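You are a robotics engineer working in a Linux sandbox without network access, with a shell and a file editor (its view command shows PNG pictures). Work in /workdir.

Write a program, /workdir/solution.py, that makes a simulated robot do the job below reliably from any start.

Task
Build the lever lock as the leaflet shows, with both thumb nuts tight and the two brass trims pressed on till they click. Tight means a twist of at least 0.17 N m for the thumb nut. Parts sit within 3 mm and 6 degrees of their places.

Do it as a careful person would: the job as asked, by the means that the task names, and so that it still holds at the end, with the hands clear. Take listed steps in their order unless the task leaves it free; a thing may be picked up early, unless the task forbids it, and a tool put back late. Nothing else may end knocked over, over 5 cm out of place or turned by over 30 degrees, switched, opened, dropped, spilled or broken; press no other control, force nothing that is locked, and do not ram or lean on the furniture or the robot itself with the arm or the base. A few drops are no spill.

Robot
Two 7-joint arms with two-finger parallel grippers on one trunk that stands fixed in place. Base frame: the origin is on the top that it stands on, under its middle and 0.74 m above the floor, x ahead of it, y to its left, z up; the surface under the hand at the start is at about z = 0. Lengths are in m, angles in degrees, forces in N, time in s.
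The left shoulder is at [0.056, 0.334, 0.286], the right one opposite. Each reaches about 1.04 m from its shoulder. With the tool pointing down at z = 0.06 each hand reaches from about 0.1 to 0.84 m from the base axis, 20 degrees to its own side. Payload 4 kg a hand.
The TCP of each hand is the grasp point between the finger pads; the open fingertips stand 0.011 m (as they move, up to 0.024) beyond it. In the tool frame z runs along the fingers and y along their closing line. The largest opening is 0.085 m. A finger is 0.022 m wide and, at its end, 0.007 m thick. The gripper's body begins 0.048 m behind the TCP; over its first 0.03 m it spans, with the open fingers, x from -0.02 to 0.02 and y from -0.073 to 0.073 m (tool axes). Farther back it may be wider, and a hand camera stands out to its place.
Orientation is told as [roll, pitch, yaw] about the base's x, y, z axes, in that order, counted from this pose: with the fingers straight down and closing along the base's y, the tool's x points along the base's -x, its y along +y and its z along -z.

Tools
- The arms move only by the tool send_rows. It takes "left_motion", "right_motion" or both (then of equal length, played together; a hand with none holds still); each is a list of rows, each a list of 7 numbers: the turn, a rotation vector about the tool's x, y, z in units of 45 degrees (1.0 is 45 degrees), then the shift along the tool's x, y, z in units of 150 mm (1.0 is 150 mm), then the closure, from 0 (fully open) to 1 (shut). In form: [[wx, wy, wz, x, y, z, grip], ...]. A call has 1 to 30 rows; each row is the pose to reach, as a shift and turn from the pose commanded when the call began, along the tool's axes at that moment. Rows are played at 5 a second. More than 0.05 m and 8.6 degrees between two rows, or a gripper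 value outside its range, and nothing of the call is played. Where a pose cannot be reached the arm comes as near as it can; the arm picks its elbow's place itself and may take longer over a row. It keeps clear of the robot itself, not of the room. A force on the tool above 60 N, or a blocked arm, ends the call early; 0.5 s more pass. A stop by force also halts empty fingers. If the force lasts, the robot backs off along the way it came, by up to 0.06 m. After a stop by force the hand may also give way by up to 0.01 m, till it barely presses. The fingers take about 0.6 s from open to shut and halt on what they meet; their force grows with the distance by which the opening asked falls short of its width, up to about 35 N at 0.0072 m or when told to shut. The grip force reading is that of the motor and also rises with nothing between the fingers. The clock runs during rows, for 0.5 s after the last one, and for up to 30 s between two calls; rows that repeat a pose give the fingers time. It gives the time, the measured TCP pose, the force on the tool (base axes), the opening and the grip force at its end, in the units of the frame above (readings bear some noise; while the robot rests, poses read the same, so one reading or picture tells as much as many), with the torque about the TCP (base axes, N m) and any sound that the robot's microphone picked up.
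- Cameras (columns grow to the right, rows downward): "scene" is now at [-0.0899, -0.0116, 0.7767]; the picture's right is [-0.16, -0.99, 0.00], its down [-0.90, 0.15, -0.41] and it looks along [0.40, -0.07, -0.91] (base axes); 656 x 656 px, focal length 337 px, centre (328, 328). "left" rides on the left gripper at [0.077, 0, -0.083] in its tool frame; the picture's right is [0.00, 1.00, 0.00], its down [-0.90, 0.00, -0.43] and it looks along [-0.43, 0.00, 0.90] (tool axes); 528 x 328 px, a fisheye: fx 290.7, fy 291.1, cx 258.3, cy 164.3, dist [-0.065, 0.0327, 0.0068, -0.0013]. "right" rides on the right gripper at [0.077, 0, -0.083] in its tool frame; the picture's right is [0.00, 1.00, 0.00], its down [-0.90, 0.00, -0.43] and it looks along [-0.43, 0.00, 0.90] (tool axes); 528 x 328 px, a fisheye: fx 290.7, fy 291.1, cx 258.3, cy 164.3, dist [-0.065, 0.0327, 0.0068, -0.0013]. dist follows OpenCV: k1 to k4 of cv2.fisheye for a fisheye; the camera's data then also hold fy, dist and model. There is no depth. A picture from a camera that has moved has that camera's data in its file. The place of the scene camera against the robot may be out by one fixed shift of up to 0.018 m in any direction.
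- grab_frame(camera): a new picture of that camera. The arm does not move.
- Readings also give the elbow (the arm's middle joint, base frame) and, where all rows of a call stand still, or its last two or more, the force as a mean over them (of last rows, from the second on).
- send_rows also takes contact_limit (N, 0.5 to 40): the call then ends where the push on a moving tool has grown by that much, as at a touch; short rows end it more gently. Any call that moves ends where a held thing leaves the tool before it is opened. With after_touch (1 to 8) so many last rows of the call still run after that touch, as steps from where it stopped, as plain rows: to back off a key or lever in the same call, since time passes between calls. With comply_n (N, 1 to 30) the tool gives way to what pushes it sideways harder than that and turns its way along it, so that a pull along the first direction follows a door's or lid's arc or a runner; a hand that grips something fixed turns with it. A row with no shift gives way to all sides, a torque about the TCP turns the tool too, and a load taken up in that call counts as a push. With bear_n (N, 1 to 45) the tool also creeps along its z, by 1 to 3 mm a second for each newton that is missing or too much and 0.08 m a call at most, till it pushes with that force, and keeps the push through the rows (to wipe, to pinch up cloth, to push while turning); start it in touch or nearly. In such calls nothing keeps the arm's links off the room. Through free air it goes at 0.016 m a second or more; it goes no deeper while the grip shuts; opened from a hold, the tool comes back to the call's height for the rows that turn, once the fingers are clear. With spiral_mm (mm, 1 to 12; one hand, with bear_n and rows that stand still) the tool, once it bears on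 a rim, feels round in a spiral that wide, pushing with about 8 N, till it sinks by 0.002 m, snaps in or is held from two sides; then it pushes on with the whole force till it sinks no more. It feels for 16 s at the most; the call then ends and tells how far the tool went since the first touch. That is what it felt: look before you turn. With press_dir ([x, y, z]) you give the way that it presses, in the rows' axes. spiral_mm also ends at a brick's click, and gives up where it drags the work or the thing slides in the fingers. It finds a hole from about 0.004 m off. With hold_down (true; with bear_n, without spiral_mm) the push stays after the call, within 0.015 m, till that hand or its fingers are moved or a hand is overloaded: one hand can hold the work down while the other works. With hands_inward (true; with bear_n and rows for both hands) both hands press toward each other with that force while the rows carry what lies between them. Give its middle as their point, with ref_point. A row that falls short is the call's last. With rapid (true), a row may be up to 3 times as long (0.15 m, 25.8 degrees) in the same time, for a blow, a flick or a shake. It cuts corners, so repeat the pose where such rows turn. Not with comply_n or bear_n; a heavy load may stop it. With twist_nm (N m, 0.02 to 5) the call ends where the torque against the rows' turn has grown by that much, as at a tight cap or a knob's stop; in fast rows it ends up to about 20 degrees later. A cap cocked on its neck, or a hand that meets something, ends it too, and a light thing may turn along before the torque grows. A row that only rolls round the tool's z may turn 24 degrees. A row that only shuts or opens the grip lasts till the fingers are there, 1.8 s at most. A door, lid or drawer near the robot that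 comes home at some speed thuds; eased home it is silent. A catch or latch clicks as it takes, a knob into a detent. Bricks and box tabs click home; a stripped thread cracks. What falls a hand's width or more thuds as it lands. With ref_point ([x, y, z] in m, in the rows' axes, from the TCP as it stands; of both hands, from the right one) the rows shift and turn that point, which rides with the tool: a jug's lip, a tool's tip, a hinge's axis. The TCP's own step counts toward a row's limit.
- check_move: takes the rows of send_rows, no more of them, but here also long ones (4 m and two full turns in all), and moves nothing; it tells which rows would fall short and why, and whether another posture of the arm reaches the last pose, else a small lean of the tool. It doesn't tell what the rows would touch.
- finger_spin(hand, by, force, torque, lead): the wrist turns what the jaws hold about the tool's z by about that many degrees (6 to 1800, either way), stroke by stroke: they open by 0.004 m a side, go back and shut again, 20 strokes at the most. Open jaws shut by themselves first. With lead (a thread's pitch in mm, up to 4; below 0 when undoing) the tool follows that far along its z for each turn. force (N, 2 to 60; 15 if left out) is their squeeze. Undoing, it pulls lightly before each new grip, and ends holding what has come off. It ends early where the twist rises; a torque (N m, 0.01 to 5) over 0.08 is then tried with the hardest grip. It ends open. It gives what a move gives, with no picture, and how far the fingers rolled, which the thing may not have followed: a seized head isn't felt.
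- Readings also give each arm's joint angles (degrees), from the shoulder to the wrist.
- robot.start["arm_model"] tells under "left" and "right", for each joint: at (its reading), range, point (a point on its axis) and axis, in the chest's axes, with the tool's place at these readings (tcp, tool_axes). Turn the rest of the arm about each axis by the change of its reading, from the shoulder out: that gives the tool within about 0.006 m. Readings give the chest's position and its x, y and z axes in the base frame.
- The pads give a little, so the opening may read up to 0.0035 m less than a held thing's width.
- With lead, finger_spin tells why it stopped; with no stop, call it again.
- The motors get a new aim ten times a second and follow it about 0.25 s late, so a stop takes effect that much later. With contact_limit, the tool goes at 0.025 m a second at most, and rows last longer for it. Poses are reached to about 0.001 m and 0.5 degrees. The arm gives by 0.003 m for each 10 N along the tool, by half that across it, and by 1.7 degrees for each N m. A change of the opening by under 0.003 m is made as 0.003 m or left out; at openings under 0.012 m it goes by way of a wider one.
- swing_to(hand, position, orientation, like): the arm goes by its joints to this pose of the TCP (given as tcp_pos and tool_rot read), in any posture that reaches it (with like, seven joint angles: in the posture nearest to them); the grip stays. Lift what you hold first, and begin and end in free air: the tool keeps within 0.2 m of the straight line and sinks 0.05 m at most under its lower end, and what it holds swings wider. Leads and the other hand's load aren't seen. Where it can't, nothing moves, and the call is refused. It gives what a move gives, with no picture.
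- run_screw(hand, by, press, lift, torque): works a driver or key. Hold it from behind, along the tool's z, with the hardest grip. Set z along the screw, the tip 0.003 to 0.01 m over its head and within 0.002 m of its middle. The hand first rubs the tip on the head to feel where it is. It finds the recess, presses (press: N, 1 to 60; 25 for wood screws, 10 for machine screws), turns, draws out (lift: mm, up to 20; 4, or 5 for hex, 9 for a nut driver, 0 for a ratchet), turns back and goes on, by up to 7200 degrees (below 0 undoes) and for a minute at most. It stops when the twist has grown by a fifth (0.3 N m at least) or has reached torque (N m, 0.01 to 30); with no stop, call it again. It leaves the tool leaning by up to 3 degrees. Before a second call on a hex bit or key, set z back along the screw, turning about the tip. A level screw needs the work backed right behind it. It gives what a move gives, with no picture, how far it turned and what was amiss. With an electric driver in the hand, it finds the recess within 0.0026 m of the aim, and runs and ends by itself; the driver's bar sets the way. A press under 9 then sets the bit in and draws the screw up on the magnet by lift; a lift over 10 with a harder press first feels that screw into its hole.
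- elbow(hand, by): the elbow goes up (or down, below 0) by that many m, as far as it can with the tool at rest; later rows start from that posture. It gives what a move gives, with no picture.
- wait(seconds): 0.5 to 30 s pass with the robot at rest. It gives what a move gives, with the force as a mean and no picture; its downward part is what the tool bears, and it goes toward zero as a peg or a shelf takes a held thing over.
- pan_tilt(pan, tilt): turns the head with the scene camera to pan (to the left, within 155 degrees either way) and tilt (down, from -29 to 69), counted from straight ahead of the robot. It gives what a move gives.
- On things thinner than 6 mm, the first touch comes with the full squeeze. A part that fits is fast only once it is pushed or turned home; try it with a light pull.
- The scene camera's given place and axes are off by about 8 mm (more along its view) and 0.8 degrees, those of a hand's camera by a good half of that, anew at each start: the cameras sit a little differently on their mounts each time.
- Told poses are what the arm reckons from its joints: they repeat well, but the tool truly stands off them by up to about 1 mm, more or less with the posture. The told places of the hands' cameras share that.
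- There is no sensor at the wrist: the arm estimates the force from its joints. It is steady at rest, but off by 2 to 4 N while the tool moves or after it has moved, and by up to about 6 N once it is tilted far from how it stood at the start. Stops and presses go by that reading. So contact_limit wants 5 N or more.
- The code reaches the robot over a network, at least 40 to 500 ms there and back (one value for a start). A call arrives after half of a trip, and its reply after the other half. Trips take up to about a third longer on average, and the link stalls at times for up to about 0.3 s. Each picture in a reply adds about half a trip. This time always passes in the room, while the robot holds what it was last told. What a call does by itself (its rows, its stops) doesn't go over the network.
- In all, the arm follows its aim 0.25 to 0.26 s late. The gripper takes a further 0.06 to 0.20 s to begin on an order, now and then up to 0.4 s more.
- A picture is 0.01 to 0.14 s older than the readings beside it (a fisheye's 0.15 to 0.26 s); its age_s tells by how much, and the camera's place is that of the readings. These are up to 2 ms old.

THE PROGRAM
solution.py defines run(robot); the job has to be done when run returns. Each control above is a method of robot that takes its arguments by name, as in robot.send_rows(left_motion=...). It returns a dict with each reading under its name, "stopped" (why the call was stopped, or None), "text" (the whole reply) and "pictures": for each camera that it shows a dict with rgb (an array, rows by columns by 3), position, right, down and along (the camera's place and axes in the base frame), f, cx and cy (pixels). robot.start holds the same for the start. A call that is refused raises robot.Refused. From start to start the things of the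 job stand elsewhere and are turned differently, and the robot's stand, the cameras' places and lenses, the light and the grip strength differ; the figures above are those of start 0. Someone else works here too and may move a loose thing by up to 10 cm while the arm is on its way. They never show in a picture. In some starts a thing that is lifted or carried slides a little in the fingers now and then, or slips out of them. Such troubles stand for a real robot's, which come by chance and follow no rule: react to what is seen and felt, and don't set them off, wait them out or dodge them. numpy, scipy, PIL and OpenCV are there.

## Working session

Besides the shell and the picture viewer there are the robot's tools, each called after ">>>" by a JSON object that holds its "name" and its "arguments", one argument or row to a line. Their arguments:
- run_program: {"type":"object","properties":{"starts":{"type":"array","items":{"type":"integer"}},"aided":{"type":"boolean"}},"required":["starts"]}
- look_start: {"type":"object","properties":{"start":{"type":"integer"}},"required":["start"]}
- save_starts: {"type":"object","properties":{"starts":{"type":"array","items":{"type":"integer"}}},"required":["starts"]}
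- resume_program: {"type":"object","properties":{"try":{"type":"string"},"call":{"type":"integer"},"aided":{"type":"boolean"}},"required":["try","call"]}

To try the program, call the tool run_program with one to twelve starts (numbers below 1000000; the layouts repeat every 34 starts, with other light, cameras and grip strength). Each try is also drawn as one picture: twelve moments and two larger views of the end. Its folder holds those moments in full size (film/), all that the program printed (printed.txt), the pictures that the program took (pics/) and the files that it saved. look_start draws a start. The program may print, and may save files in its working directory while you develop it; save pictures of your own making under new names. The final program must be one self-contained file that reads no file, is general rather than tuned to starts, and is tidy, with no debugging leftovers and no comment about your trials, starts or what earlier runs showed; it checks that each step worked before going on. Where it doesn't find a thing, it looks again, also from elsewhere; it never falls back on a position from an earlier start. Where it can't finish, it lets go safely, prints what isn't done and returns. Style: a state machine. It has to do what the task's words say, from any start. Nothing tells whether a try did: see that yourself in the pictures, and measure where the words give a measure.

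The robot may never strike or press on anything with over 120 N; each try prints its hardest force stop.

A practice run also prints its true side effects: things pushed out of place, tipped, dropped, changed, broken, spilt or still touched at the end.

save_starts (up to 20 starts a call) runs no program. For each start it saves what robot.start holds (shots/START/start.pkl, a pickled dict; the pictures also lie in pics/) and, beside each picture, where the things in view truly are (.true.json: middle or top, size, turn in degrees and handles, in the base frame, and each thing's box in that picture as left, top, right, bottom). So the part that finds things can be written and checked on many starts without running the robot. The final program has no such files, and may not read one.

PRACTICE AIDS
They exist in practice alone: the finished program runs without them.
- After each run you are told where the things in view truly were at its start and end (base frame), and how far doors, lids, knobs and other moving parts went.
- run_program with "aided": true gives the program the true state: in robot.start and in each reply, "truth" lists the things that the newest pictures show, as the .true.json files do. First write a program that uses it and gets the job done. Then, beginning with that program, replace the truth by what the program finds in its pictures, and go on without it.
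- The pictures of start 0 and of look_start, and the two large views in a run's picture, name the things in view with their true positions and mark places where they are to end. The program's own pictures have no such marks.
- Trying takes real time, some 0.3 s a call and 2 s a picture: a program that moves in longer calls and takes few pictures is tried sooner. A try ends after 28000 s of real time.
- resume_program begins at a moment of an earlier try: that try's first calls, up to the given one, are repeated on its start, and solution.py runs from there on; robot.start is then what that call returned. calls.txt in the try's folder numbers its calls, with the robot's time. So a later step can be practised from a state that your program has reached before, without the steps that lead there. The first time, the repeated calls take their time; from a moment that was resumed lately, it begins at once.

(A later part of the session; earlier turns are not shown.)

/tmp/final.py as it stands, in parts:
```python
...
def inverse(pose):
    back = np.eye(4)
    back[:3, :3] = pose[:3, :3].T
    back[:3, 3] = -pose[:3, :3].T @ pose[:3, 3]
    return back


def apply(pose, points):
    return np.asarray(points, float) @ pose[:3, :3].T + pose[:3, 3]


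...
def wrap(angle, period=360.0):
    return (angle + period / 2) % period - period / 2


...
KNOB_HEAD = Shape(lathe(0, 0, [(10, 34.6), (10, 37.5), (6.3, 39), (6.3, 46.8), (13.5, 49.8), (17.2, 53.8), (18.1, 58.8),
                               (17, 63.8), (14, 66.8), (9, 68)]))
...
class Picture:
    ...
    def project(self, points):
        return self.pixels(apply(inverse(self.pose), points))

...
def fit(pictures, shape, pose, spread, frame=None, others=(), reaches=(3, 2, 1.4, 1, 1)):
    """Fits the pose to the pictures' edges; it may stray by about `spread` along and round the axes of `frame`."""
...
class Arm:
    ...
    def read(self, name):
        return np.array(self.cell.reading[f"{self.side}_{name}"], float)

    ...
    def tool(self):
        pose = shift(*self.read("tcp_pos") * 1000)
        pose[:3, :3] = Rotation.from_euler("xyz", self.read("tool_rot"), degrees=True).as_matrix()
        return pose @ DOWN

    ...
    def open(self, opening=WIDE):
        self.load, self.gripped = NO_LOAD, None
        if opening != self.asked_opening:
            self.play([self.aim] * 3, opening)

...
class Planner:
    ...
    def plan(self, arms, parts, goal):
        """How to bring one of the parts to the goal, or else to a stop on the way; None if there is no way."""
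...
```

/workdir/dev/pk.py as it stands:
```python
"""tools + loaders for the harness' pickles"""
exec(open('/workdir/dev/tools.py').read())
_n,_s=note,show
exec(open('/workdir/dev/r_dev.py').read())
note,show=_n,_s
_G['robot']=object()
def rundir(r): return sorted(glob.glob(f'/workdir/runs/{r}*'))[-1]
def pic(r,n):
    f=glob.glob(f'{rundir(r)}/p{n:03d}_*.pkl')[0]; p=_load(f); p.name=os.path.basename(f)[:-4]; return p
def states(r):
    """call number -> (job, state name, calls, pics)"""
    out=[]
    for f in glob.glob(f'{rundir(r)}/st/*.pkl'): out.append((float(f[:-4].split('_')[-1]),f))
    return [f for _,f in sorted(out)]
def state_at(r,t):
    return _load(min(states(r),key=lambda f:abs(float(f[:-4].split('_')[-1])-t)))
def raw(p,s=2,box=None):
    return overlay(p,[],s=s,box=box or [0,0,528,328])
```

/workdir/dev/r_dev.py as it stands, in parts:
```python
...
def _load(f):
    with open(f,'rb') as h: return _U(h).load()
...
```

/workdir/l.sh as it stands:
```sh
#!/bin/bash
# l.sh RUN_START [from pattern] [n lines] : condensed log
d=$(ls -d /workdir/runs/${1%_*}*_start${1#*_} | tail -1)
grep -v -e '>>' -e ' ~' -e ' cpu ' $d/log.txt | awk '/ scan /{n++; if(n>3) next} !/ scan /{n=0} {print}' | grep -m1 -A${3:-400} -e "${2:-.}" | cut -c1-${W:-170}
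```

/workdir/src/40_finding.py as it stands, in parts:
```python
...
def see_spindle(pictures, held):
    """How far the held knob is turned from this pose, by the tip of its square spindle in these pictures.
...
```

>>> {"name": "run_program", "arguments": {
  "starts": [340,342,344,348,349,350,353,354,356,358]
}}

```text
start 340: the program ran to its end; ended at 1640 s after 755 calls; force stops 0; side effects: none; picture: runs/031_start340/film.png
truly, at the start (base frame, m): latch bolt middle [0.24, 0.137, 0.009], turned 92.0 degrees; latch spring middle [0.387, -0.128, 0.007], turned -140.0 degrees; latch follower middle [0.075, 0.079, 0.011], turned 70.0 degrees; snib slide middle [0.507, 0.227, 0.01], turned -31.0 degrees; dead bolt middle [0.188, 0.255, 0.012], turned 172.0 degrees; red lever plate middle [0.481, -0.111, 0.018], turned -90.0 degrees; blue lever plate middle [0.425, -0.205, 0.018], turned -90.0 degrees; yellow lever plate middle [0.481, -0.017, 0.018], turned -90.0 degrees; green lever plate middle [0.425, -0.017, 0.018], turned -90.0 degrees; purple lever plate middle [0.425, -0.111, 0.018], turned -90.0 degrees; key barrel middle [0.16, -0.083, 0.011], turned 5.0 degrees; spacer sleeve middle [0.316, -0.475, 0.013], turned 48.0 degrees; spacer sleeve middle [0.217, -0.212, 0.013], turned 175.0 degrees; clear lock plate middle [0.224, -0.339, 0.009], turned 146.0 degrees; spindle knob middle [0.507, -0.376, 0.012], turned 145.0 degrees; lever key middle [0.452, -0.298, 0.044], turned -94.0 degrees
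truly, at the end (base frame, m): latch bolt middle [0.324, -0.078, 0.031], turned -90.0 degrees; latch spring middle [0.328, -0.16, 0.029], turned -90.0 degrees; latch follower middle [0.295, -0.135, 0.033], turned -89.0 degrees; snib slide middle [0.261, -0.185, 0.032], turned -89.0 degrees; dead bolt middle [0.285, -0.064, 0.034], turned -90.0 degrees; green lever plate middle [0.285, -0.083, 0.04], turned -90.0 degrees; purple lever plate middle [0.285, -0.083, 0.044], turned -90.0 degrees; key barrel middle [0.259, -0.088, 0.033], turned -89.0 degrees; spacer sleeve middle [0.253, -0.054, 0.035], turned 150.0 degrees; clear lock plate middle [0.294, -0.11, 0.056], turned -90.0 degrees; spindle knob middle [0.285, -0.138, 0.059], turned 91.0 degrees; lever key middle [0.259, -0.088, 0.058], turned -89.0 degrees; thumb nut middle [0.305, -0.17, 0.058], turned -77.0 degrees; thumb nut middle [0.253, -0.054, 0.058], turned 144.0 degrees; knob rose middle [0.285, -0.138, 0.055], turned -120.0 degrees; keyhole shield middle [0.256, -0.088, 0.055], turned -92.0 degrees
The lock is built.

start 342: the program ran to its end; ended at 1752 s after 757 calls; force stops 0; side effects: none; picture: runs/031_start342/film.png
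truly, at the start (base frame, m): latch bolt middle [0.336, 0.681, 0.009], turned -82.0 degrees; latch spring middle [0.311, -0.039, 0.007], turned -52.0 degrees; latch follower middle [0.147, 0.608, 0.011], turned 153.0 degrees; snib slide middle [0.306, 0.585, 0.01], turned -100.0 degrees; dead bolt middle [0.244, 0.516, 0.012], turned -32.0 degrees; red lever plate middle [0.417, 0.334, 0.018], turned -89.0 degrees; blue lever plate middle [0.362, 0.239, 0.018], turned -89.0 degrees; yellow lever plate middle [0.415, 0.428, 0.018], turned -89.0 degrees; green lever plate middle [0.359, 0.427, 0.018], turned -89.0 degrees; purple lever plate middle [0.361, 0.333, 0.018], turned -89.0 degrees; key barrel middle [0.411, 0.689, 0.011], turned -50.0 degrees; spacer sleeve middle [0.2, 0.176, 0.013], turned -156.0 degrees; spacer sleeve middle [0.26, 0.237, 0.013], turned 113.0 degrees; clear lock plate middle [0.084, 0.167, 0.009], turned 1.0 degrees; spindle knob middle [0.503, 0.092, 0.034], turned -1.0 degrees; lever key middle [0.408, 0.144, 0.044], turned -84.0 degrees
truly, at the end (base frame, m): latch bolt middle [0.274, 0.372, 0.031], turned -91.0 degrees; latch spring middle [0.278, 0.29, 0.029], turned -90.0 degrees; latch follower middle [0.245, 0.314, 0.033], turned -91.0 degrees; snib slide middle [0.211, 0.265, 0.032], turned -90.0 degrees; dead bolt middle [0.235, 0.385, 0.034], turned -90.0 degrees; red lever plate middle [0.235, 0.368, 0.028], turned -90.0 degrees; blue lever plate middle [0.235, 0.367, 0.032], turned -90.0 degrees; yellow lever plate middle [0.235, 0.367, 0.036], turned -90.0 degrees; green lever plate middle [0.235, 0.367, 0.04], turned -90.0 degrees; purple lever plate middle [0.235, 0.367, 0.044], turned -90.0 degrees; key barrel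 middle [0.209, 0.362, 0.033], turned -90.0 degrees; spacer sleeve middle [0.204, 0.396, 0.035], turned -74.0 degrees; spacer sleeve middle [0.255, 0.28, 0.035], turned 106.0 degrees; clear lock plate middle [0.243, 0.339, 0.056], turned -90.0 degrees; spindle knob middle [0.235, 0.311, 0.059], turned -2.0 degrees; lever key middle [0.209, 0.362, 0.058], turned -91.0 degrees
dead bolt: the fingers did not close on it
The lock is built.

start 344: the program ran to its end; ended at 1448 s after 704 calls; force stops 0; side effects: none; picture: runs/031_start344/film.png
truly, at the start (base frame, m): latch bolt middle [0.293, -0.191, 0.009], turned 6.0 degrees; latch spring middle [0.304, 0.064, 0.007], turned -159.0 degrees; latch follower middle [0.542, 0.033, 0.011], turned -46.0 degrees; snib slide middle [0.251, 0.049, 0.01], turned -152.0 degrees; dead bolt middle [0.055, 0.189, 0.012], turned 97.0 degrees; red lever plate middle [0.4, 0.183, 0.018], turned 0.0 degrees; blue lever plate middle [0.494, 0.127, 0.018], turned 0.0 degrees; yellow lever plate middle [0.306, 0.184, 0.018], turned 0.0 degrees; green lever plate middle [0.306, 0.128, 0.018], turned 0.0 degrees; purple lever plate middle [0.4, 0.127, 0.018], turned 0.0 degrees; key barrel middle [0.216, -0.048, 0.011], turned -64.0 degrees; spacer sleeve middle [0.694, 0.001, 0.013], turned 20.0 degrees; spacer sleeve middle [0.564, -0.04, 0.013], turned -8.0 degrees; clear lock plate middle [0.613, -0.169, 0.009], turned -135.0 degrees; spindle knob middle [0.693, 0.28, 0.034], turned -45.0 degrees; lever key middle [0.63, 0.165, 0.044], turned -1.0 degrees
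truly, at the end (base frame, m): latch bolt middle [0.378, 0.024, 0.031], turned 0.0 degrees; latch spring middle [0.46, 0.028, 0.029], turned 180.0 degrees; latch follower middle [0.435, -0.005, 0.033], turned 0.0 degrees; snib slide middle [0.485, -0.039, 0.032], turned 0.0 degrees; dead bolt middle [0.365, -0.015, 0.034], turned 0.0 degrees; blue lever plate middle [0.383, -0.015, 0.032], turned 0.0 degrees; yellow lever plate middle [0.383, -0.015, 0.036], turned 0.0 degrees; green lever plate middle [0.383, -0.015, 0.04], turned 0.0 degrees; purple lever plate middle [0.383, -0.015, 0.044], turned 0.0 degrees; key barrel middle [0.388, -0.041, 0.033], turned 0.0 degrees; spacer sleeve middle [0.47, 0.005, 0.035], turned 47.0 degrees; clear lock plate middle [0.411, -0.007, 0.056], turned 0.0 degrees; spindle knob middle [0.438, -0.015, 0.059], turned -89.0 degrees; lever key middle [0.388, -0.042, 0.058], turned 1.0 degrees; thumb nut middle [0.354, -0.047, 0.058], turned 14.0 degrees; thumb nut middle [0.47, 0.005, 0.058], turned -26.0 degrees
The lock is built.

start 348: the program ran to its end; ended at 959 s after 556 calls; force stops 0; side effects: none; picture: runs/031_start348/film.png
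truly, at the start (base frame, m): latch bolt middle [0.22, 0.523, 0.009], turned -175.0 degrees; latch spring middle [0.386, 0.359, 0.007], turned -79.0 degrees; latch follower middle [0.339, 0.461, 0.011], turned 19.0 degrees; snib slide middle [0.263, 0.446, 0.01], turned -177.0 degrees; dead bolt middle [0.39, 0.557, 0.012], turned -84.0 degrees; red lever plate middle [0.491, 0.279, 0.018], turned -91.0 degrees; blue lever plate middle [0.434, 0.185, 0.018], turned -91.0 degrees; yellow lever plate middle [0.492, 0.373, 0.018], turned -91.0 degrees; green lever plate middle [0.436, 0.373, 0.018], turned -91.0 degrees; purple lever plate middle [0.435, 0.279, 0.018], turned -91.0 degrees; key barrel middle [0.437, 0.455, 0.011], turned -69.0 degrees; spacer sleeve middle [0.45, -0.06, 0.013], turned 148.0 degrees; spacer sleeve middle [0.309, -0.052, 0.013], turned 174.0 degrees; clear lock plate middle [0.176, 0.007, 0.009], turned -12.0 degrees; spindle knob middle [0.293, 0.159, 0.034], turned -46.0 degrees; lever key middle [0.471, 0.075, 0.044], turned -89.0 degrees
truly, at the end (base frame, m): latch bolt middle [0.324, 0.323, 0.031], turned -90.0 degrees; latch spring middle [0.328, 0.24, 0.029], turned -90.0 degrees; latch follower middle [0.295, 0.264, 0.033], turned -90.0 degrees; snib slide middle [0.261, 0.215, 0.032], turned -90.0 degrees; dead bolt middle [0.286, 0.335, 0.034], turned -90.0 degrees; red lever plate middle [0.286, 0.318, 0.028], turned -90.0 degrees; blue lever plate middle [0.286, 0.318, 0.032], turned -90.0 degrees; yellow lever plate middle [0.284, 0.481, 0.002], turned -135.0 degrees; green lever plate middle [0.436, 0.373, 0.018], turned -91.0 degrees; purple lever plate middle [0.435, 0.279, 0.018], turned -91.0 degrees; key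 barrel middle [0.437, 0.455, 0.011], turned -69.0 degrees; spacer sleeve middle [0.45, -0.06, 0.013], turned 148.0 degrees; spacer sleeve middle [0.309, -0.052, 0.013], turned 174.0 degrees; clear lock plate middle [0.176, 0.007, 0.009], turned -12.0 degrees; spindle knob middle [0.293, 0.159, 0.034], turned -46.0 degrees; lever key middle [0.471, 0.075, 0.044], turned -89.0 degrees
yellow lever: it slipped out of the left hand
yellow lever: it slipped out of the left hand
yellow lever: too many tries to take it anew
Not done: yellow lever, green lever, purple lever, sleeve, sleeve, key barrel, clear plate, thumb nut, thumb nut, oval trim, round trim, key, knob

start 349: the program ran to its end; ended at 1869 s after 763 calls; force stops 0; side effects: none; picture: runs/031_start349/film.png
truly, at the start (base frame, m): latch bolt middle [0.125, 0.114, 0.009], turned -12.0 degrees; latch spring middle [0.426, 0.216, 0.007], turned 0.0 degrees; latch follower middle [0.565, -0.097, 0.011], turned 152.0 degrees; snib slide middle [0.284, -0.12, 0.01], turned -29.0 degrees; dead bolt middle [0.211, -0.019, 0.012], turned -65.0 degrees; red lever plate middle [0.389, 0.176, 0.018], turned -1.0 degrees; blue lever plate middle [0.482, 0.119, 0.018], turned -1.0 degrees; yellow lever plate middle [0.295, 0.178, 0.018], turned -1.0 degrees; green lever plate middle [0.294, 0.122, 0.018], turned -1.0 degrees; purple lever plate middle [0.388, 0.12, 0.018], turned -1.0 degrees; key barrel middle [0.418, -0.125, 0.011], turned -61.0 degrees; spacer sleeve middle [0.714, 0.211, 0.013], turned 75.0 degrees; spacer sleeve middle [0.558, 0.018, 0.013], turned -164.0 degrees; clear lock plate middle [0.699, -0.132, 0.009], turned -170.0 degrees; spindle knob middle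 [0.679, 0.023, 0.034], turned -160.0 degrees; lever key middle [0.588, 0.176, 0.044], turned 9.0 degrees
truly, at the end (base frame, m): latch bolt middle [0.378, 0.024, 0.031], turned 0.0 degrees; latch spring middle [0.461, 0.028, 0.029], turned 0.0 degrees; latch follower middle [0.435, -0.006, 0.033], turned 3.0 degrees; snib slide middle [0.485, -0.039, 0.032], turned 0.0 degrees; dead bolt middle [0.365, -0.015, 0.034], turned 0.0 degrees; purple lever plate middle [0.383, -0.015, 0.044], turned 0.0 degrees; key barrel middle [0.388, -0.041, 0.033], turned -1.0 degrees; spacer sleeve middle [0.47, 0.005, 0.035], turned 89.0 degrees; clear lock plate middle [0.41, -0.007, 0.056], turned 0.0 degrees; spindle knob middle [0.438, -0.015, 0.059], turned 8.0 degrees; lever key middle [0.388, -0.042, 0.058], turned 0.0 degrees; thumb nut middle [0.47, 0.005, 0.058], turned 95.0 degrees; thumb nut middle [0.354, -0.047, 0.058], turned 92.0 degrees; knob rose middle [0.438, -0.015, 0.055], turned -147.0 degrees; keyhole shield middle [0.388, -0.045, 0.055], turned -1.0 degrees; lever board middle [0.388, 0.148, 0.008], turned -1.0 degrees
spring: the fingers did not close on it
The lock is built.

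start 350: the program ran to its end; ended at 1881 s after 747 calls; force stops 0; side effects: none; picture: runs/031_start350/film.png
truly, at the start (base frame, m): latch bolt middle [0.228, -0.154, 0.009], turned 92.0 degrees; latch spring middle [0.52, -0.061, 0.007], turned -142.0 degrees; latch follower middle [0.082, -0.141, 0.011], turned -42.0 degrees; snib slide middle [0.145, 0.266, 0.01], turned 141.0 degrees; dead bolt middle [0.181, -0.027, 0.012], turned 92.0 degrees; red lever plate middle [0.403, 0.182, 0.018], turned 1.0 degrees; blue lever plate middle [0.498, 0.127, 0.018], turned 1.0 degrees; yellow lever plate middle [0.309, 0.181, 0.018], turned 1.0 degrees; green lever plate middle [0.31, 0.125, 0.018], turned 1.0 degrees; purple lever plate middle [0.404, 0.126, 0.018], turned 1.0 degrees; key barrel middle [0.255, 0.052, 0.011], turned 153.0 degrees; spacer sleeve middle [0.579, 0.15, 0.013], turned -9.0 degrees; spacer sleeve middle [0.549, -0.158, 0.013], turned -10.0 degrees; clear lock plate middle [0.647, 0.002, 0.009], turned -6.0 degrees; spindle knob middle [0.726, 0.128, 0.042], turned 91.0 degrees; lever key middle [0.642, 0.176, 0.044], turned 2.0 degrees
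truly, at the end (base frame, m): latch bolt middle [0.378, 0.023, 0.031], turned 0.0 degrees; latch spring middle [0.461, 0.028, 0.029], turned 0.0 degrees; latch follower middle [0.435, -0.005, 0.033], turned 0.0 degrees; snib slide middle [0.485, -0.04, 0.032], turned 0.0 degrees; dead bolt middle [0.365, -0.016, 0.034], turned 0.0 degrees; blue lever plate middle [0.383, -0.015, 0.032], turned 0.0 degrees; green lever plate middle [0.383, -0.015, 0.04], turned 0.0 degrees; purple lever plate middle [0.383, -0.016, 0.044], turned 0.0 degrees; key barrel middle [0.388, -0.041, 0.033], turned 0.0 degrees; spacer sleeve middle [0.469, 0.005, 0.035], turned -4.0 degrees; clear lock plate middle [0.41, -0.007, 0.056], turned 0.0 degrees; spindle knob middle [0.438, -0.015, 0.059], turned 91.0 degrees; lever key middle [0.388, -0.041, 0.058], turned -1.0 degrees; thumb nut middle [0.47, 0.005, 0.058], turned 162.0 degrees; thumb nut middle [0.354, -0.047, 0.058], turned 162.0 degrees; knob rose middle [0.438, -0.015, 0.055], turned -68.0 degrees
snib: the right arm was stopped on its way
snib: the right arm was stopped on its way
round trim: it has turned in the right hand
round trim: it slipped out of the right hand
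The lock is built.

start 353: the program ran to its end; ended at 1726 s after 730 calls; force stops 0; side effects: none; picture: runs/031_start353/film.png
truly, at the start (base frame, m): latch bolt middle [0.209, 0.486, 0.009], turned 153.0 degrees; latch spring middle [0.38, -0.025, 0.007], turned 22.0 degrees; latch follower middle [0.237, 0.301, 0.011], turned 171.0 degrees; snib slide middle [0.081, 0.237, 0.01], turned 114.0 degrees; dead bolt middle [0.349, 0.314, 0.012], turned -4.0 degrees; red lever plate middle [0.382, 0.129, 0.018], turned -90.0 degrees; blue lever plate middle [0.327, 0.035, 0.018], turned -90.0 degrees; yellow lever plate middle [0.382, 0.223, 0.018], turned -90.0 degrees; green lever plate middle [0.326, 0.223, 0.018], turned -90.0 degrees; purple lever plate middle [0.326, 0.129, 0.018], turned -90.0 degrees; key barrel middle [0.263, 0.363, 0.011], turned -67.0 degrees; spacer sleeve middle [0.021, 0.083, 0.013], turned -117.0 degrees; spacer sleeve middle [0.384, -0.092, 0.021], turned -43.0 degrees; clear lock plate middle [0.154, -0.175, 0.009], turned -90.0 degrees; spindle knob middle [0.476, -0.17, 0.034], turned -29.0 degrees; lever key middle [0.364, -0.121, 0.044], turned -90.0 degrees
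truly, at the end (base frame, m): latch bolt middle [0.224, 0.123, 0.031], turned -90.0 degrees; latch spring middle [0.228, 0.039, 0.029], turned 90.0 degrees; latch follower middle [0.195, 0.065, 0.033], turned -90.0 degrees; snib slide middle [0.161, 0.015, 0.032], turned -90.0 degrees; dead bolt middle [0.185, 0.136, 0.034], turned -90.0 degrees; red lever plate middle [0.185, 0.118, 0.028], turned -90.0 degrees; blue lever plate middle [0.185, 0.118, 0.032], turned -90.0 degrees; yellow lever plate middle [0.185, 0.118, 0.036], turned -90.0 degrees; green lever plate middle [0.185, 0.118, 0.04], turned -90.0 degrees; purple lever plate middle [0.185, 0.117, 0.044], turned -90.0 degrees; key barrel middle [0.159, 0.113, 0.033], turned -89.0 degrees; spacer sleeve middle [0.205, 0.03, 0.035], turned -135.0 degrees; spacer sleeve middle [0.154, 0.146, 0.035], turned -6.0 degrees; clear lock plate middle [0.194, 0.09, 0.056], turned -90.0 degrees; spindle knob middle [0.185, 0.062, 0.059], turned 0.0 degrees; lever key middle [0.159, 0.113, 0.058], turned -89.0 degrees
spring: the fingers did not close on it
The lock is built.

start 354: the program ran to its end; ended at 1924 s after 940 calls; force stops 0; side effects: none; picture: runs/031_start354/film.png
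truly, at the start (base frame, m): latch bolt middle [0.588, 0.573, 0.009], turned 140.0 degrees; latch spring middle [0.486, 0.227, 0.015], turned 40.0 degrees; latch follower middle [0.261, 0.709, 0.011], turned -55.0 degrees; snib slide middle [0.189, 0.405, 0.01], turned -126.0 degrees; dead bolt middle [0.32, 0.544, 0.012], turned 90.0 degrees; red lever plate middle [0.487, 0.293, 0.018], turned -94.0 degrees; blue lever plate middle [0.425, 0.203, 0.018], turned -94.0 degrees; yellow lever plate middle [0.494, 0.386, 0.018], turned -94.0 degrees; green lever plate middle [0.438, 0.39, 0.018], turned -94.0 degrees; purple lever plate middle [0.432, 0.296, 0.018], turned -94.0 degrees; key barrel middle [0.177, 0.515, 0.011], turned 162.0 degrees; spacer sleeve middle [0.425, -0.013, 0.021], turned 26.0 degrees; spacer sleeve middle [0.398, 0.083, 0.007], turned -13.0 degrees; clear lock plate middle [0.178, 0.063, 0.009], turned -150.0 degrees; spindle knob middle [0.544, -0.014, 0.034], turned -32.0 degrees; lever key middle [0.423, 0.027, 0.044], turned -103.0 degrees
truly, at the end (base frame, m): latch bolt middle [0.324, 0.322, 0.031], turned -90.0 degrees; latch spring middle [0.328, 0.24, 0.029], turned 89.0 degrees; latch follower middle [0.295, 0.265, 0.033], turned -91.0 degrees; snib slide middle [0.261, 0.215, 0.032], turned -91.0 degrees; dead bolt middle [0.285, 0.335, 0.034], turned -90.0 degrees; green lever plate middle [0.285, 0.318, 0.04], turned -90.0 degrees; purple lever plate middle [0.285, 0.318, 0.044], turned -90.0 degrees; key barrel middle [0.259, 0.312, 0.033], turned -91.0 degrees; spacer sleeve middle [0.253, 0.346, 0.035], turned 37.0 degrees; spacer sleeve middle [0.305, 0.23, 0.035], turned -3.0 degrees; clear lock plate middle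 [0.293, 0.291, 0.056], turned -90.0 degrees; spindle knob middle [0.285, 0.262, 0.059], turned -1.0 degrees; lever key middle [0.257, 0.313, 0.058], turned -90.0 degrees; thumb nut middle [0.305, 0.23, 0.058], turned 63.0 degrees; thumb nut middle [0.253, 0.346, 0.058], turned 21.0 degrees; knob rose middle [0.285, 0.263, 0.055], turned -175.0 degrees
snib: it slipped out of the right hand
dead bolt: the fingers did not close on it
The lock is built.

start 356: the program ran to its end; ended at 1626 s after 789 calls; force stops 0; side effects: none; picture: runs/031_start356/film.png
truly, at the start (base frame, m): latch bolt middle [0.027, 0.609, 0.009], turned -77.0 degrees; latch spring middle [0.277, 0.238, 0.007], turned -156.0 degrees; latch follower middle [0.235, 0.605, 0.011], turned -137.0 degrees; snib slide middle [0.157, 0.506, 0.01], turned -143.0 degrees; dead bolt middle [0.327, 0.562, 0.012], turned 9.0 degrees; red lever plate middle [0.425, 0.343, 0.018], turned -88.0 degrees; blue lever plate middle [0.373, 0.247, 0.018], turned -88.0 degrees; yellow lever plate middle [0.421, 0.437, 0.018], turned -88.0 degrees; green lever plate middle [0.365, 0.435, 0.018], turned -88.0 degrees; purple lever plate middle [0.369, 0.341, 0.018], turned -88.0 degrees; key barrel middle [0.294, 0.452, 0.011], turned -18.0 degrees; spacer sleeve middle [0.115, 0.246, 0.013], turned 104.0 degrees; spacer sleeve middle [0.363, 0.177, 0.013], turned 100.0 degrees; clear lock plate middle [0.233, 0.101, 0.009], turned -67.0 degrees; spindle knob middle [0.432, -0.01, 0.034], turned -164.0 degrees; lever key middle [0.421, 0.135, 0.044], turned -90.0 degrees
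truly, at the end (base frame, m): latch bolt middle [0.274, 0.372, 0.031], turned -90.0 degrees; latch spring middle [0.278, 0.289, 0.029], turned -90.0 degrees; latch follower middle [0.244, 0.314, 0.033], turned -89.0 degrees; snib slide middle [0.212, 0.265, 0.032], turned -90.0 degrees; dead bolt middle [0.235, 0.385, 0.034], turned -90.0 degrees; red lever plate middle [0.236, 0.368, 0.028], turned -90.0 degrees; blue lever plate middle [0.236, 0.368, 0.032], turned -90.0 degrees; yellow lever plate middle [0.235, 0.368, 0.036], turned -89.0 degrees; green lever plate middle [0.235, 0.367, 0.04], turned -90.0 degrees; purple lever plate middle [0.235, 0.368, 0.044], turned -90.0 degrees; key barrel middle [0.208, 0.361, 0.033], turned -91.0 degrees; spacer sleeve middle [0.255, 0.28, 0.035], turned 59.0 degrees; spacer sleeve middle [0.204, 0.396, 0.035], turned 128.0 degrees; clear lock plate middle [0.243, 0.339, 0.056], turned -90.0 degrees; spindle knob middle [0.235, 0.312, 0.059], turned -179.0 degrees; lever key middle [0.208, 0.362, 0.058], turned -90.0 degrees
The lock is built.

start 358: the program ran to its end; ended at 1702 s after 759 calls; force stops 0; side effects: none; picture: runs/031_start358/film.png
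truly, at the start (base frame, m): latch bolt middle [0.239, 0.304, 0.009], turned 36.0 degrees; latch spring middle [0.508, -0.19, 0.007], turned 87.0 degrees; latch follower middle [0.411, 0.294, 0.011], turned -124.0 degrees; snib slide middle [0.062, 0.206, 0.01], turned -145.0 degrees; dead bolt middle [0.157, 0.093, 0.012], turned 8.0 degrees; red lever plate middle [0.478, -0.114, 0.018], turned -94.0 degrees; blue lever plate middle [0.415, -0.203, 0.018], turned -94.0 degrees; yellow lever plate middle [0.485, -0.02, 0.018], turned -94.0 degrees; green lever plate middle [0.429, -0.016, 0.018], turned -94.0 degrees; purple lever plate middle [0.422, -0.11, 0.018], turned -94.0 degrees; key barrel middle [0.462, 0.184, 0.011], turned -71.0 degrees; spacer sleeve middle [0.142, -0.347, 0.013], turned -45.0 degrees; spacer sleeve middle [0.434, -0.36, 0.021], turned 83.0 degrees; clear lock plate middle [0.294, -0.344, 0.009], turned -91.0 degrees; spindle knob middle [0.547, -0.427, 0.034], turned 27.0 degrees; lever key middle [0.47, -0.327, 0.044], turned -95.0 degrees
truly, at the end (base frame, m): latch bolt middle [0.324, -0.078, 0.031], turned -90.0 degrees; latch spring middle [0.328, -0.161, 0.029], turned 90.0 degrees; latch follower middle [0.295, -0.136, 0.033], turned -90.0 degrees; snib slide middle [0.261, -0.185, 0.032], turned -90.0 degrees; dead bolt middle [0.285, -0.065, 0.034], turned -89.0 degrees; red lever plate middle [0.285, -0.083, 0.028], turned -90.0 degrees; blue lever plate middle [0.286, -0.083, 0.032], turned -91.0 degrees; yellow lever plate middle [0.285, -0.083, 0.036], turned -91.0 degrees; green lever plate middle [0.285, -0.083, 0.04], turned -90.0 degrees; purple lever plate middle [0.285, -0.083, 0.044], turned -90.0 degrees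; key barrel middle [0.259, -0.088, 0.033], turned -91.0 degrees; spacer sleeve middle [0.305, -0.17, 0.035], turned 74.0 degrees; spacer sleeve middle [0.253, -0.054, 0.035], turned 135.0 degrees; clear lock plate middle [0.293, -0.111, 0.056], turned -90.0 degrees; spindle knob middle [0.284, -0.139, 0.059], turned 90.0 degrees; lever key middle [0.258, -0.089, 0.058], turned -91.0 degrees
key: it slipped out of the right hand
The lock is built.
```

```bash
cd /workdir; W=170 ./l.sh 031_348 "plan yellow" 90 | grep -v -e "down \[" -e identify -e "closed "
```

```text
233 429s plan yellow lever left 6.84 True 20.00 20.00 1.80 3.24 26 0.00
238 441s close look 0.79 [1.04 -0.49 -0.00] [0.00 -0.00 -0.10] 0
248 455s !! swing_to stopped (left hand): the held thing left the tool; the commanded pose is now the measured one []
248 455s TROUBLE carry it slipped out of the left hand
257 466s examined 0.85 [394.47 328.86 1.96] [22.87 5.22 -17.90] 179.55 [114.46 179.66]
257 466s plan yellow lever left 51.49 False 8.37 42.00 2.65 4.38 63.00 143.30
261 480s close look 0.60 [0.01 -0.10 -0.00] [0.00 0.00 -0.10] 2
268 492s !! swing_to stopped (left hand): the held thing left the tool; the commanded pose is now the measured one []
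268 492s TROUBLE carry it slipped out of the left hand
277 502s examined 0.65 [382.85 375.36 1.61] [6.15 9.85 -18.62] 180.00 [118.03 180.00]
277 502s plan yellow lever left 49.53 False 8.00 42.00 0.69 4.38 63.00 143.30
281 512s close look 0.72 [-0.11 0.27 0.00] [0.00 0.00 0.01] 2
296 534s insert [-0.59 -0.04 0.01] [1.80 1.50 0.50]
309 550s examined 0.67 [286.71 477.76 1.91] [2.57 -2.55 -19.16] 179.02 [163.66 179.05]
309 550s plan yellow lever left 24.31 False 55.02 55.00 8.71 5.64 63.00 80.82
314 567s close look 0.50 [0.22 -0.22 0.00] [-0.00 0.00 0.22] 2
329 591s insert [-0.21 0.18 -1.97] [-0.10 4.20 0.80]
342 608s examined 0.63 [266.85 474.22 1.97] [-17.29 -6.09 -36.31] 0.37 [161.31 140.92]
342 608s plan yellow lever left 6.02 False 9.84 10.00 1.46 1.25 26 0.00
346 619s close look 0.67 [0.01 -0.08 -0.00] [0.00 0.00 -0.14] 2
367 647s insert [0.23 -0.14 0.10] [1.00 1.40 0.80]
378 660s examined 0.70 [163.49 150.27 2.20] [-0.05 -0.25 0.20] 179.28 [210.20 179.91]
378 660s plan yellow lever left 11.48 False 48.19 55.00 4.04 7.38 26.00 77.00
382 670s close look 0.63 [-1.14 -0.05 -0.00] [0.00 -0.00 -0.22] 2
413 711s insert [-0.03 -0.05 0.72] [-1.00 0.10 -0.80]
427 729s examined 0.78 [291.11 507.19 1.70] [6.97 26.89 -29.35] 0.00 [192.65 1.34]
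427 729s plan yellow lever left 1.92 False 0.00 0.00 0.12 0.17 26.00 0.00
431 748s close look 0.85 [-0.34 -0.62 0.00] [0.00 -0.00 -0.03] 2
444 768s insert [-0.24 -0.09 0.20] [0.30 2.00 -0.30]
456 783s examined 0.65 [284.13 480.40 1.44] [-0.01 0.10 -0.56] 0.00 [166.35 44.55]
456 783s plan yellow lever left 1.97 False 0.00 0.00 0.17 0.17 26.00 0.00
460 799s close look 0.75 [0.36 -0.13 0.00] [-0.00 -0.00 0.06] 2
471 814s insert [-0.01 0.07 0.54] [0.60 0.40 1.30]
483 830s examined 0.64 [284.51 480.72 1.94] [0.36 0.41 -0.06] 0.59 [166.55 45.13]
483 830s plan yellow lever left 2.03 False 0.59 0.00 0.23 0.17 26.00 0.00
487 847s close look 0.75 [-0.01 -0.11 0.00] [-0.00 0.00 0.19] 2
498 863s insert [-0.29 0.05 0.46] [0.60 1.10 1.50]
510 879s examined 0.67 [285.52 479.65 1.63] [1.37 -0.65 -0.37] 0.00 [165.57 47.01]
510 879s plan yellow lever left 1.95 False 0.00 0.00 0.15 0.17 26.00 0.00
514 893s close look 0.75 [0.30 -0.02 -0.00] [0.00 -0.00 0.01] 2
525 909s insert [0.10 0.16 -0.38] [0.30 1.10 5.20]
537 924s examined 0.65 [284.39 480.50 1.69] [0.24 0.20 -0.31] 0.00 [166.40 44.95]
537 924s plan yellow lever left 1.96 False 0.00 0.00 0.16 0.17 26.00 0.00
541 939s close look 0.73 [0.18 -0.05 -0.00] [-0.00 -0.00 -0.13] 2
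551 953s insert [-0.36 0.12 -0.31] [0.90 0.80 2.70]
555 958s TROUBLE release too many tries to take it anew
```

```bash
cd /workdir; W=190 ./l.sh 031_349 "plan knob" 60; echo; for s in 342 349 350 353 354; do echo "== $s"; grep -v -e '>>' -e ' ~' -e ' cpu ' runs/031_start$s/log.txt | grep -B5 -A2 -e "TROUBLE grasp" -e "stopped on its way" -e "has turned" | cut -c1-200; done
```

```text
681 1696s plan knob left 12.67 False 56.00 48.00 5.01 4.91 36 76.00
685 1719s close look 0.88 [0.40 -0.96 0.00] [-0.00 -0.00 1.94] 0
688 1728s down [0.21 0.11 -0.22] 46 46.40
689 1730s closed 35.60 36 [2.20 -2.30 3.20]
710 1764s insert [0.17 -0.55 1.06] [-1.10 1.10 4.90]
715 1772s plan knob right 7.52 True 56.00 20.00 5.04 1.74 36 0.00
720 1788s close look 0.89 [-0.42 -0.22 0.87] [0.00 -1.16 -0.29] 0
723 1797s down [0.23 0.38 -0.06] 46 46.40
724 1799s closed 35.10 36 [-1.10 -2.60 -0.60]
733 1810s gauge 0.28 [0.45 9.46]
749 1837s held [0.84 0.54 0.58 0.52]
749 1837s align 0.48 [0.34 -0.28 -0.54] held [0.22 0.10 0.46] [0.47 -0.32 -0.17]
752 1847s insert [-0.31 0.42 17.48] [-1.60 -0.30 0.10]
754 1849s held [0.64 0.57 0.56 0.54]
754 1849s align 0.48 [0.61 -0.40 0.02] held [0.26 0.06 0.37] [0.41 -0.12 -0.15]
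757 1860s insert [0.24 0.21 -0.51] [-2.00 -0.20 3.60]
763 1868s sits 1.61 [1.13 -0.27 -0.15] [0.04 -0.04 -0.86]

== 342
165 373s sits 1.10 [-0.77 0.20 -0.02] [0.06 0.15 -0.03]
165 373s plan dead bolt left 7.56 True 15.00 15.00 1.26 1.70 5 0.00
171 392s close look 0.77 [0.58 1.14 -0.00] [0.00 -0.00 -0.40] 0
174 399s down [-0.12 0.03 -0.33] 15 15.20
175 401s closed 0.00 5
176 402s TROUBLE grasp the fingers did not close on it
184 413s identify [0.03 0.36 0.83]
184 413s examined 0.83 [303.33 530.95 12.50] [60.17 16.20 0.10] 0.56 [163.62 32.65]
== 349
11 63s scan 120 49 []
11 63s plan spring left 10.59 True 0.00 0.00 3.05 6.09 12.80 0.00
15 106s close look 0.84 [-0.59 -3.73 -0.00] [0.00 -0.00 0.30] 0
18 113s down [0.26 0.03 -0.00] 15.80 15.10
19 115s closed 0.00 12.80
20 117s TROUBLE grasp the fingers did not close on it
29 132s identify [0.00 0.26 0.58 0.34 0.22 0.27]
29 132s examined 0.58 [487.54 229.67 6.52] [61.78 13.96 0.12] 0.04 [203.98 8.70]
== 350
76 233s sits 1.67 [0.04 -0.65 -0.38] [-0.39 -0.02 -0.19]
76 233s plan snib right 9.03 True 5.00 5.00 8.49 0.54 28.00 0.00
81 254s REFUSED swing_to swing_to was refused: it found no way there; nothing moved {'hand': 'right', 'position': [0.144, 0.265, 0.14], 'orientation': [0.0, -5.0, 50.716], 'like': [83.206, 44.605, -0.
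83 256s REFUSED swing_to swing_to was refused: it found no way there; nothing moved {'hand': 'right', 'position': [0.144, 0.265, 0.14], 'orientation': [0.0, -5.0, 50.716], 'like': [83.206, 44.605, -0.
85 258s REFUSED swing_to swing_to was refused: it found no way there; nothing moved {'hand': 'right', 'position': [0.144, 0.265, 0.14], 'orientation': [0.0, -5.0, 50.716], 'like': [83.206, 44.605, -0.
87 264s TROUBLE approach the right arm was stopped on its way
88 266s plan snib right 11.33 True 10.00 10.00 8.88 0.94 28.00 0.00
88 266s REFUSED swing_to swing_to was refused: it found no way there; nothing moved {'hand': 'right', 'position': [0.139, 0.259, 0.14], 'orientation': [0.0, -10.0, 50.716], 'like': [85.153, 41.228, -0
90 297s TROUBLE approach the right arm was stopped on its way
93 306s plan snib left 13.05 True 36.00 36.00 6.65 5.80 28.00 0.00
97 329s close look 0.66 [-0.12 0.29 -0.00] [-0.00 -0.00 0.91] 0
--
609 1625s press {'snap'} [-5.80 -6.10 31.10] [0.18 0.06 1.11] 0.00
611 1629s plan round trim right 0.76 True 0.00 0.00 0.70 0.06 33 0.00
614 1634s close look 0.85 [0.69 -0.92 0.00] [-0.00 -0.00 -7.97] 0
617 1641s down [0.08 -0.21 -0.18] 43 42.90
618 1643s closed 34.80 33 [-0.30 0.00 0.40]
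620 1646s TROUBLE carry it has turned in the right hand
621 1648s !! send_rows stopped in row 1 (right hand): the held thing left the tool; the commanded pose is now the measured one []
621 1648s TROUBLE carry it slipped out of the right hand
== 353
13 72s scan 125 73 []
13 72s plan spring left 13.20 True 0.00 0.00 3.17 6.08 12.80 0.00
16 107s close look 0.83 [-0.09 -3.13 -0.00] [0.00 -0.00 7.35] 0
19 114s down [0.18 -0.13 -0.20] 18.80 18.30
20 116s closed 0.00 12.80
21 118s TROUBLE grasp the fingers did not close on it
31 135s identify [-0.00 0.06 0.79]
31 135s examined 0.79 [295.67 -58.52 6.36] [-83.36 -33.16 -0.04] 0.03 [121.54 67.23]
== 354
271 543s sits 1.14 [-0.04 0.51 -0.16] [0.22 0.10 -0.31]
271 543s plan dead bolt left 5.73 True 5.00 5.00 0.73 1.00 5 0.00
275 554s close look 0.76 [-0.13 0.03 -0.00] [0.00 -0.00 -0.06] 0
278 561s down [-0.10 -0.20 0.14] 15 14.30
279 562s closed 0.00 5
280 564s TROUBLE grasp the fingers did not close on it
288 573s identify [0.04 0.15 0.44 0.32 0.40 0.15]
288 573s examined 0.44 [275.61 324.04 36.41] [-44.55 -219.96 24.01] 5.10 [15.09 13.57]
```

```bash
cd /workdir; grep -h " gauge " runs/02[89]_*/log.txt runs/03[01]_*/log.txt | grep -v ">>" | cut -c1-80 | column -c 200; ls runs/031_start349 | grep -e gauge -e "p1[01]" | tr '\n' ' '; awk '/^#(72[3-9]|7[3-6][0-9]) /{n=$1; c=$2} /^right_width/{if(n) printf "%s %s %s | ", n, c, $2; n=""}' runs/031_start349/text.txt; cat dev/t_knob.py | head -60
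```

```text
p068_gauge.pkl p069_gauge.pkl p070_gauge.pkl p071_gauge.pkl #723 send_rows 0.0464 | #724 send_rows 0.0351 | #725 send_rows 0.0351 | #726 send_rows 0.0351 | #728 send_rows 0.0351 | #730 send_rows 0.0351 | #732 send_rows 0.0351 | #734 send_rows 0.0351 | #735 swing_to 0.0351 | #736 swing_to 0.0351 | #737 swing_to 0.0351 | #738 swing_to 0.0351 | #739 swing_to 0.0351 | #740 swing_to 0.0351 | #741 swing_to 0.0351 | #742 swing_to 0.0351 | #743 swing_to 0.0351 | #744 swing_to 0.0351 | #745 swing_to 0.0351 | #746 swing_to 0.0351 | #747 swing_to 0.0351 | #748 send_rows 0.0351 | #750 send_rows 0.0351 | #751 send_rows 0.0351 | #752 send_rows 0.0351 | #753 send_rows 0.0351 | #755 send_rows 0.0351 | #756 send_rows 0.0351 | #757 send_rows 0.0351 | #758 send_rows 0.0351 | #759 send_rows 0.0459 | #760 send_rows 0.0459 | #761 send_rows 0.0459 | #762 send_rows 0.0848 | exec(open('/workdir/dev/pk.py').read())
DATA=[]
for s in (1,3,6,11,12,18,25,28):
    D=_load(f'runs/025_start{s}/knob.pkl')
    for c in range(3):
        G=[d for d in D if d['what']=='hand' and d['cycle']==c]
        if G: DATA.append((s,c,G))
def est(p,pose,half,z0=0):
    S=SP[half]
    pose=fit([p],KNOB_HEAD,pose,[1,1,1,0.5,0.5,0],others=[])
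    head=[(KNOB_HEAD,pose)]
    fits=[fit([p],S,pose@turn(z=y),[1,1,1,0,0,8],others=head,reaches=(2,1.4,1,1,1,1)) for y in range(0,90,10)]
    a=[agreement(p,S,f,head) for f in fits]
    return fits[np.argmax(a)],max(a)
SP={h:Shape(block(-h,h,-h,h,0,34.6),spacing=0.4) for h in (3.5,3.7,3.9,4.0)}
if __name__=='__main__':
  for half in (3.5,3.7,3.9):
    print('half',half); allm=[];alle=[];ag=[]
    for s,c,G in DATA:
        E=[];A=[]
        for d in G:
            f,a=est(d['pic'],d['pose'],half); E.append(wrap(yaw_of(f)-d['true']['yaw'],90)); A.append(a)
        view=wrap(yaw_of(G[0]['pic'].tool@DOWN)-G[0]['true']['yaw'],90)
        if half==3.9: print(s,c,'view %.0f'%view,np.round(E,1),np.round(A,2))
        allm.append(np.median(E)); alle+=E; ag+=A
    print('single',np.percentile(np.abs(alle),[50,80,90,95,100]),'median',np.percentile(np.abs(allm),[50,90,100]),np.mean(ag))bash: column: command not found
```

```bash
cd /workdir; grep -A22 -e "^#8[67] " -e "^#90 " runs/031_start350/text.txt | grep -e "^#" -e right_tcp -e right_ft -e stopped -e "right_joint" -e "left_joint" -e row | cut -c1-260; grep -v -e '>>' -e ' ~' -e ' cpu ' runs/031_start350/log.txt | grep -A30 "plan round trim" | cut -c1-170 | head -34
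```

```text
#87 send_rows {'contact_limit': 15}
left_joint angles: [5.5, -1.3, 5.1, 101.9, 0.3, 79.5, 139.2]
right_tcp_pos: [0.161, 0.2606, 0.1427]
right_ft_force: [0.3, -0.4, -1.0]
right_joint angles: [80.1, 44.5, -2.8, 71.0, 5.4, 60.8, 144.0]
right hand out of reach, approached as far as the arm can: row 8 (row 8: the arm would meet the other arm; short by 0.004 m and 0.0 degrees)
#90 send_rows {'contact_limit': 15}
left_joint angles: [5.5, -1.4, 5.1, 101.9, 0.3, 79.5, 139.2]
right_tcp_pos: [0.1613, 0.2609, 0.1443]
right_ft_force: [0.6, -0.3, -1.3]
right_joint angles: [80.0, 44.4, -2.8, 70.8, 5.4, 61.0, 144.0]
right hand out of reach, approached as far as the arm can: row 1 (row 1: the arm would meet the robot's body; short by 0.011 m and 3.0 degrees)
611 1629s plan round trim right 0.76 True 0.00 0.00 0.70 0.06 33 0.00
614 1634s close look 0.85 [0.69 -0.92 0.00] [-0.00 -0.00 -7.97] 0
617 1641s down [0.08 -0.21 -0.18] 43 42.90
618 1643s closed 34.80 33 [-0.30 0.00 0.40]
620 1646s TROUBLE carry it has turned in the right hand
621 1648s !! send_rows stopped in row 1 (right hand): the held thing left the tool; the commanded pose is now the measured one []
621 1648s TROUBLE carry it slipped out of the right hand
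630 1663s identify [0.84 0.92]
630 1663s examined 0.92 [137.63 132.93 4.56] [-0.61 -0.03 0.65] 0.41 [338.14 5.61]
630 1663s plan round trim right 0.83 True 0.41 0.00 0.73 0.10 33 0.00
634 1673s close look 0.86 [0.00 -0.31 0.00] [-0.00 0.00 0.20] 2
637 1680s down [0.08 -0.50 0.02] 43 43.70
638 1682s closed 34.80 33 [-0.70 1.10 0.00]
653 1702s held [1.07 0.82 0.82 0.77]
653 1702s align 0.51 [0.88 0.55 1.07] held [0.45 0.27 -0.01] [0.24 -0.68 -0.14]
656 1710s insert [0.27 -0.15 1.63] [0.90 0.10 1.70]
662 1718s sits 1.69 [-0.14 0.01 0.57] [0.19 0.55 0.22]
673 1744s !! send_rows None ['heard: snap']
673 1744s press {'snap'} [-8.30 -6.80 33.20] [0.75 0.35 1.11] 0.00
675 1748s plan key left 0.29 True 0.00 0.00 0.18 0.10 4.80 0.00
678 1753s close look 0.72 [0.03 0.03 0.00] [0.00 -0.00 -0.64] 0
681 1761s down [-0.12 -0.03 -0.21] 14.80 14.80
682 1763s closed 4.70 4.80 [-0.40 0.40 1.10]
695 1783s held [0.93]
695 1783s align 0.56 [-0.13 0.25 -0.09] held [-0.53 0.16 -0.16] [0.57 -0.28 -0.85]
698 1795s insert [0.29 -0.11 -0.32] [0.10 0.40 4.30]
703 1804s plan knob left 0.94 True 5.00 5.00 0.51 0.42 36 0.00
706 1809s close look 0.90 [0.00 0.25 -0.00] [-0.00 0.00 -1.64] 0
709 1817s down [0.38 0.05 -0.48] 46 46.30
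710 1819s closed 35.60 36 [0.60 -0.50 -0.20]
725 1841s gauge 8.91 [8.70 9.12]
738 1859s held [0.95 0.70 0.62 0.56]
738 1859s align 0.65 [-0.13 0.25 -0.58] held [-0.17 0.22 0.55] [0.42 -0.10 0.04]
741 1871s insert [0.25 0.16 0.19] [-0.70 0.50 5.10]
```

```bash
cd /workdir; grep " gauge " runs/02[89]_*/log.txt runs/03[01]_*/log.txt | grep -v ">>" | sed 's/runs.//; s/.log.txt//' | awk '{print $1,$4,$5,$6}' | paste - - -; cat > dev/v_gauge.py <<'E'
exec(open('/workdir/dev/pk.py').read())
import sys
def gauge_data(R):
    out=[]
    for f in states(R):
        job,name,calls,n=_load(f)
        if name=='gauge':
            ps=[]
            while True:
                g=glob.glob(f'{rundir(R)}/p{n+1+len(ps):03d}_gauge.pkl')
                if not g: break
                ps.append(_load(g[0]))
            if ps: out.append((job.plan.held,ps))
    return out
if __name__=='__main__':
  rows=[]
  for R in sys.argv[1:]:
    held,ps=gauge_data(R)[-1]
    heads=[inverse(p.tool)@fit([p],KNOB_HEAD,p.tool@held,[1,1,1,0.5,0.5,0]) for p in ps]
    H=np.median(heads,0); ims=[]
    print(R,len(ps),'all',see_spindle(ps,H),'single',[round(see_spindle([p],H),1) for p in ps],'view',wrap(np.degrees(np.arctan2(*apply(inverse(ps[0].tool@H),ps[0].eye)[1::-1])),90), apply(inverse(ps[0].tool@H),ps[0].eye))
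    for p in ps:
        c=p.project(apply(p.tool@H,(0,0,6))).astype(int); im=p.rgb[max(c[1]-22,0):c[1]+22,c[0]-22:c[0]+22,::-1]
        ims.append(cv2.resize(cv2.rotate(np.ascontiguousarray(im),cv2.ROTATE_180),(264,264),interpolation=cv2.INTER_CUBIC))
    rows.append(np.hstack(ims+[np.zeros((264,264,3),np.uint8)]*(7-len(ims))))
  cv2.imwrite('v/m.png',np.vstack(rows))
E
OMP_NUM_THREADS=1 python dev/v_gauge.py 031_start349 031_start340 031_start342 031_start350 031_start353
```

```text
028_start219:900 [0.00 0.30 -16.70	028_start229:649 [0.00 0.30 -0.68	028_start230:740 [0.00 0.30 13.67
028_start231:700 [0.00 0.30 5.91	028_start233:756 [0.00 0.30 -6.37	028_start234:856 [0.00 0.30 -7.10
028_start235:807 [0.00 0.30 0.70	028_start236:676 [0.00 0.30 5.56	028_start237:805 [0.00 0.30 -1.55
029_start273:701 -4.45 [-4.37 -4.93]	029_start278:813 0.08 [0.55 -0.51]	029_start279:679 16.39 [16.66 15.89]
029_start284:820 0.63 [0.80 0.35]	029_start289:719 -3.48 [-3.40 -3.44]	029_start293:663 5.49 [6.26 4.85]
029_start295:692 1.21 [1.44 1.06]	029_start296:652 -4.21 [-3.89 -4.65]	029_start300:666 -3.16 [-3.11 -3.24]
030_start309:872 -10.60 [-10.72 -10.38]	030_start311:1034 -18.57 [-18.49 -18.47]	030_start311:1075 -11.34 [-7.13 -37.52]
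030_start311:1123 43.17 [42.88 43.37]	030_start311:1220 -36.44 [-36.49 -17.36]	030_start311:1332 -1.44 [-1.42 -1.54]
031_start340:742 -4.41 [-4.05 -5.02]	031_start342:736 -1.79 [-1.29 -3.25]	031_start344:681 -9.36 [-9.27 -9.54]
031_start349:733 0.28 [0.45 9.46]	031_start350:725 8.91 [8.70 9.12]	031_start353:708 1.61 [1.46 1.78]
031_start354:918 -1.93 [-1.73 -2.16]	031_start356:764 -3.14 [-2.97 -3.50]	031_start358:737 -3.42 [-3.59 -2.96]
031_start349 4 all 0.27704207719269647 single [np.float64(0.2), np.float64(1.0), np.float64(3.2), np.float64(8.6)] view 1.036639398236673 [ -1.88 103.82 120.73]
031_start340 7 all -4.408374892971835 single [np.float64(-4.9), np.float64(-4.8), np.float64(-4.7), np.float64(-5.5), np.float64(-4.5), np.float64(-4.6), np.float64(-3.4)] view 43.7778025467112 [-54.15  56.51 160.51]
031_start342 3 all -1.7899115623815263 single [np.float64(-3.2), np.float64(-3.3), np.float64(-0.8)] view -28.28714336163887 [-66.52  35.8  159.27]
031_start350 7 all 8.907811686531687 single [np.float64(8.2), np.float64(9.1), np.float64(8.3), np.float64(8.1), np.float64(35.6), np.float64(9.4), np.float64(10.4)] view 41.180830222155066 [-42.81  48.93 170.83]
031_start353 4 all 1.6104133518370176 single [np.float64(1.5), np.float64(1.6), np.float64(1.1), np.float64(2.0)] view -44.22438334701965 [-51.66  50.28 154.58]
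```

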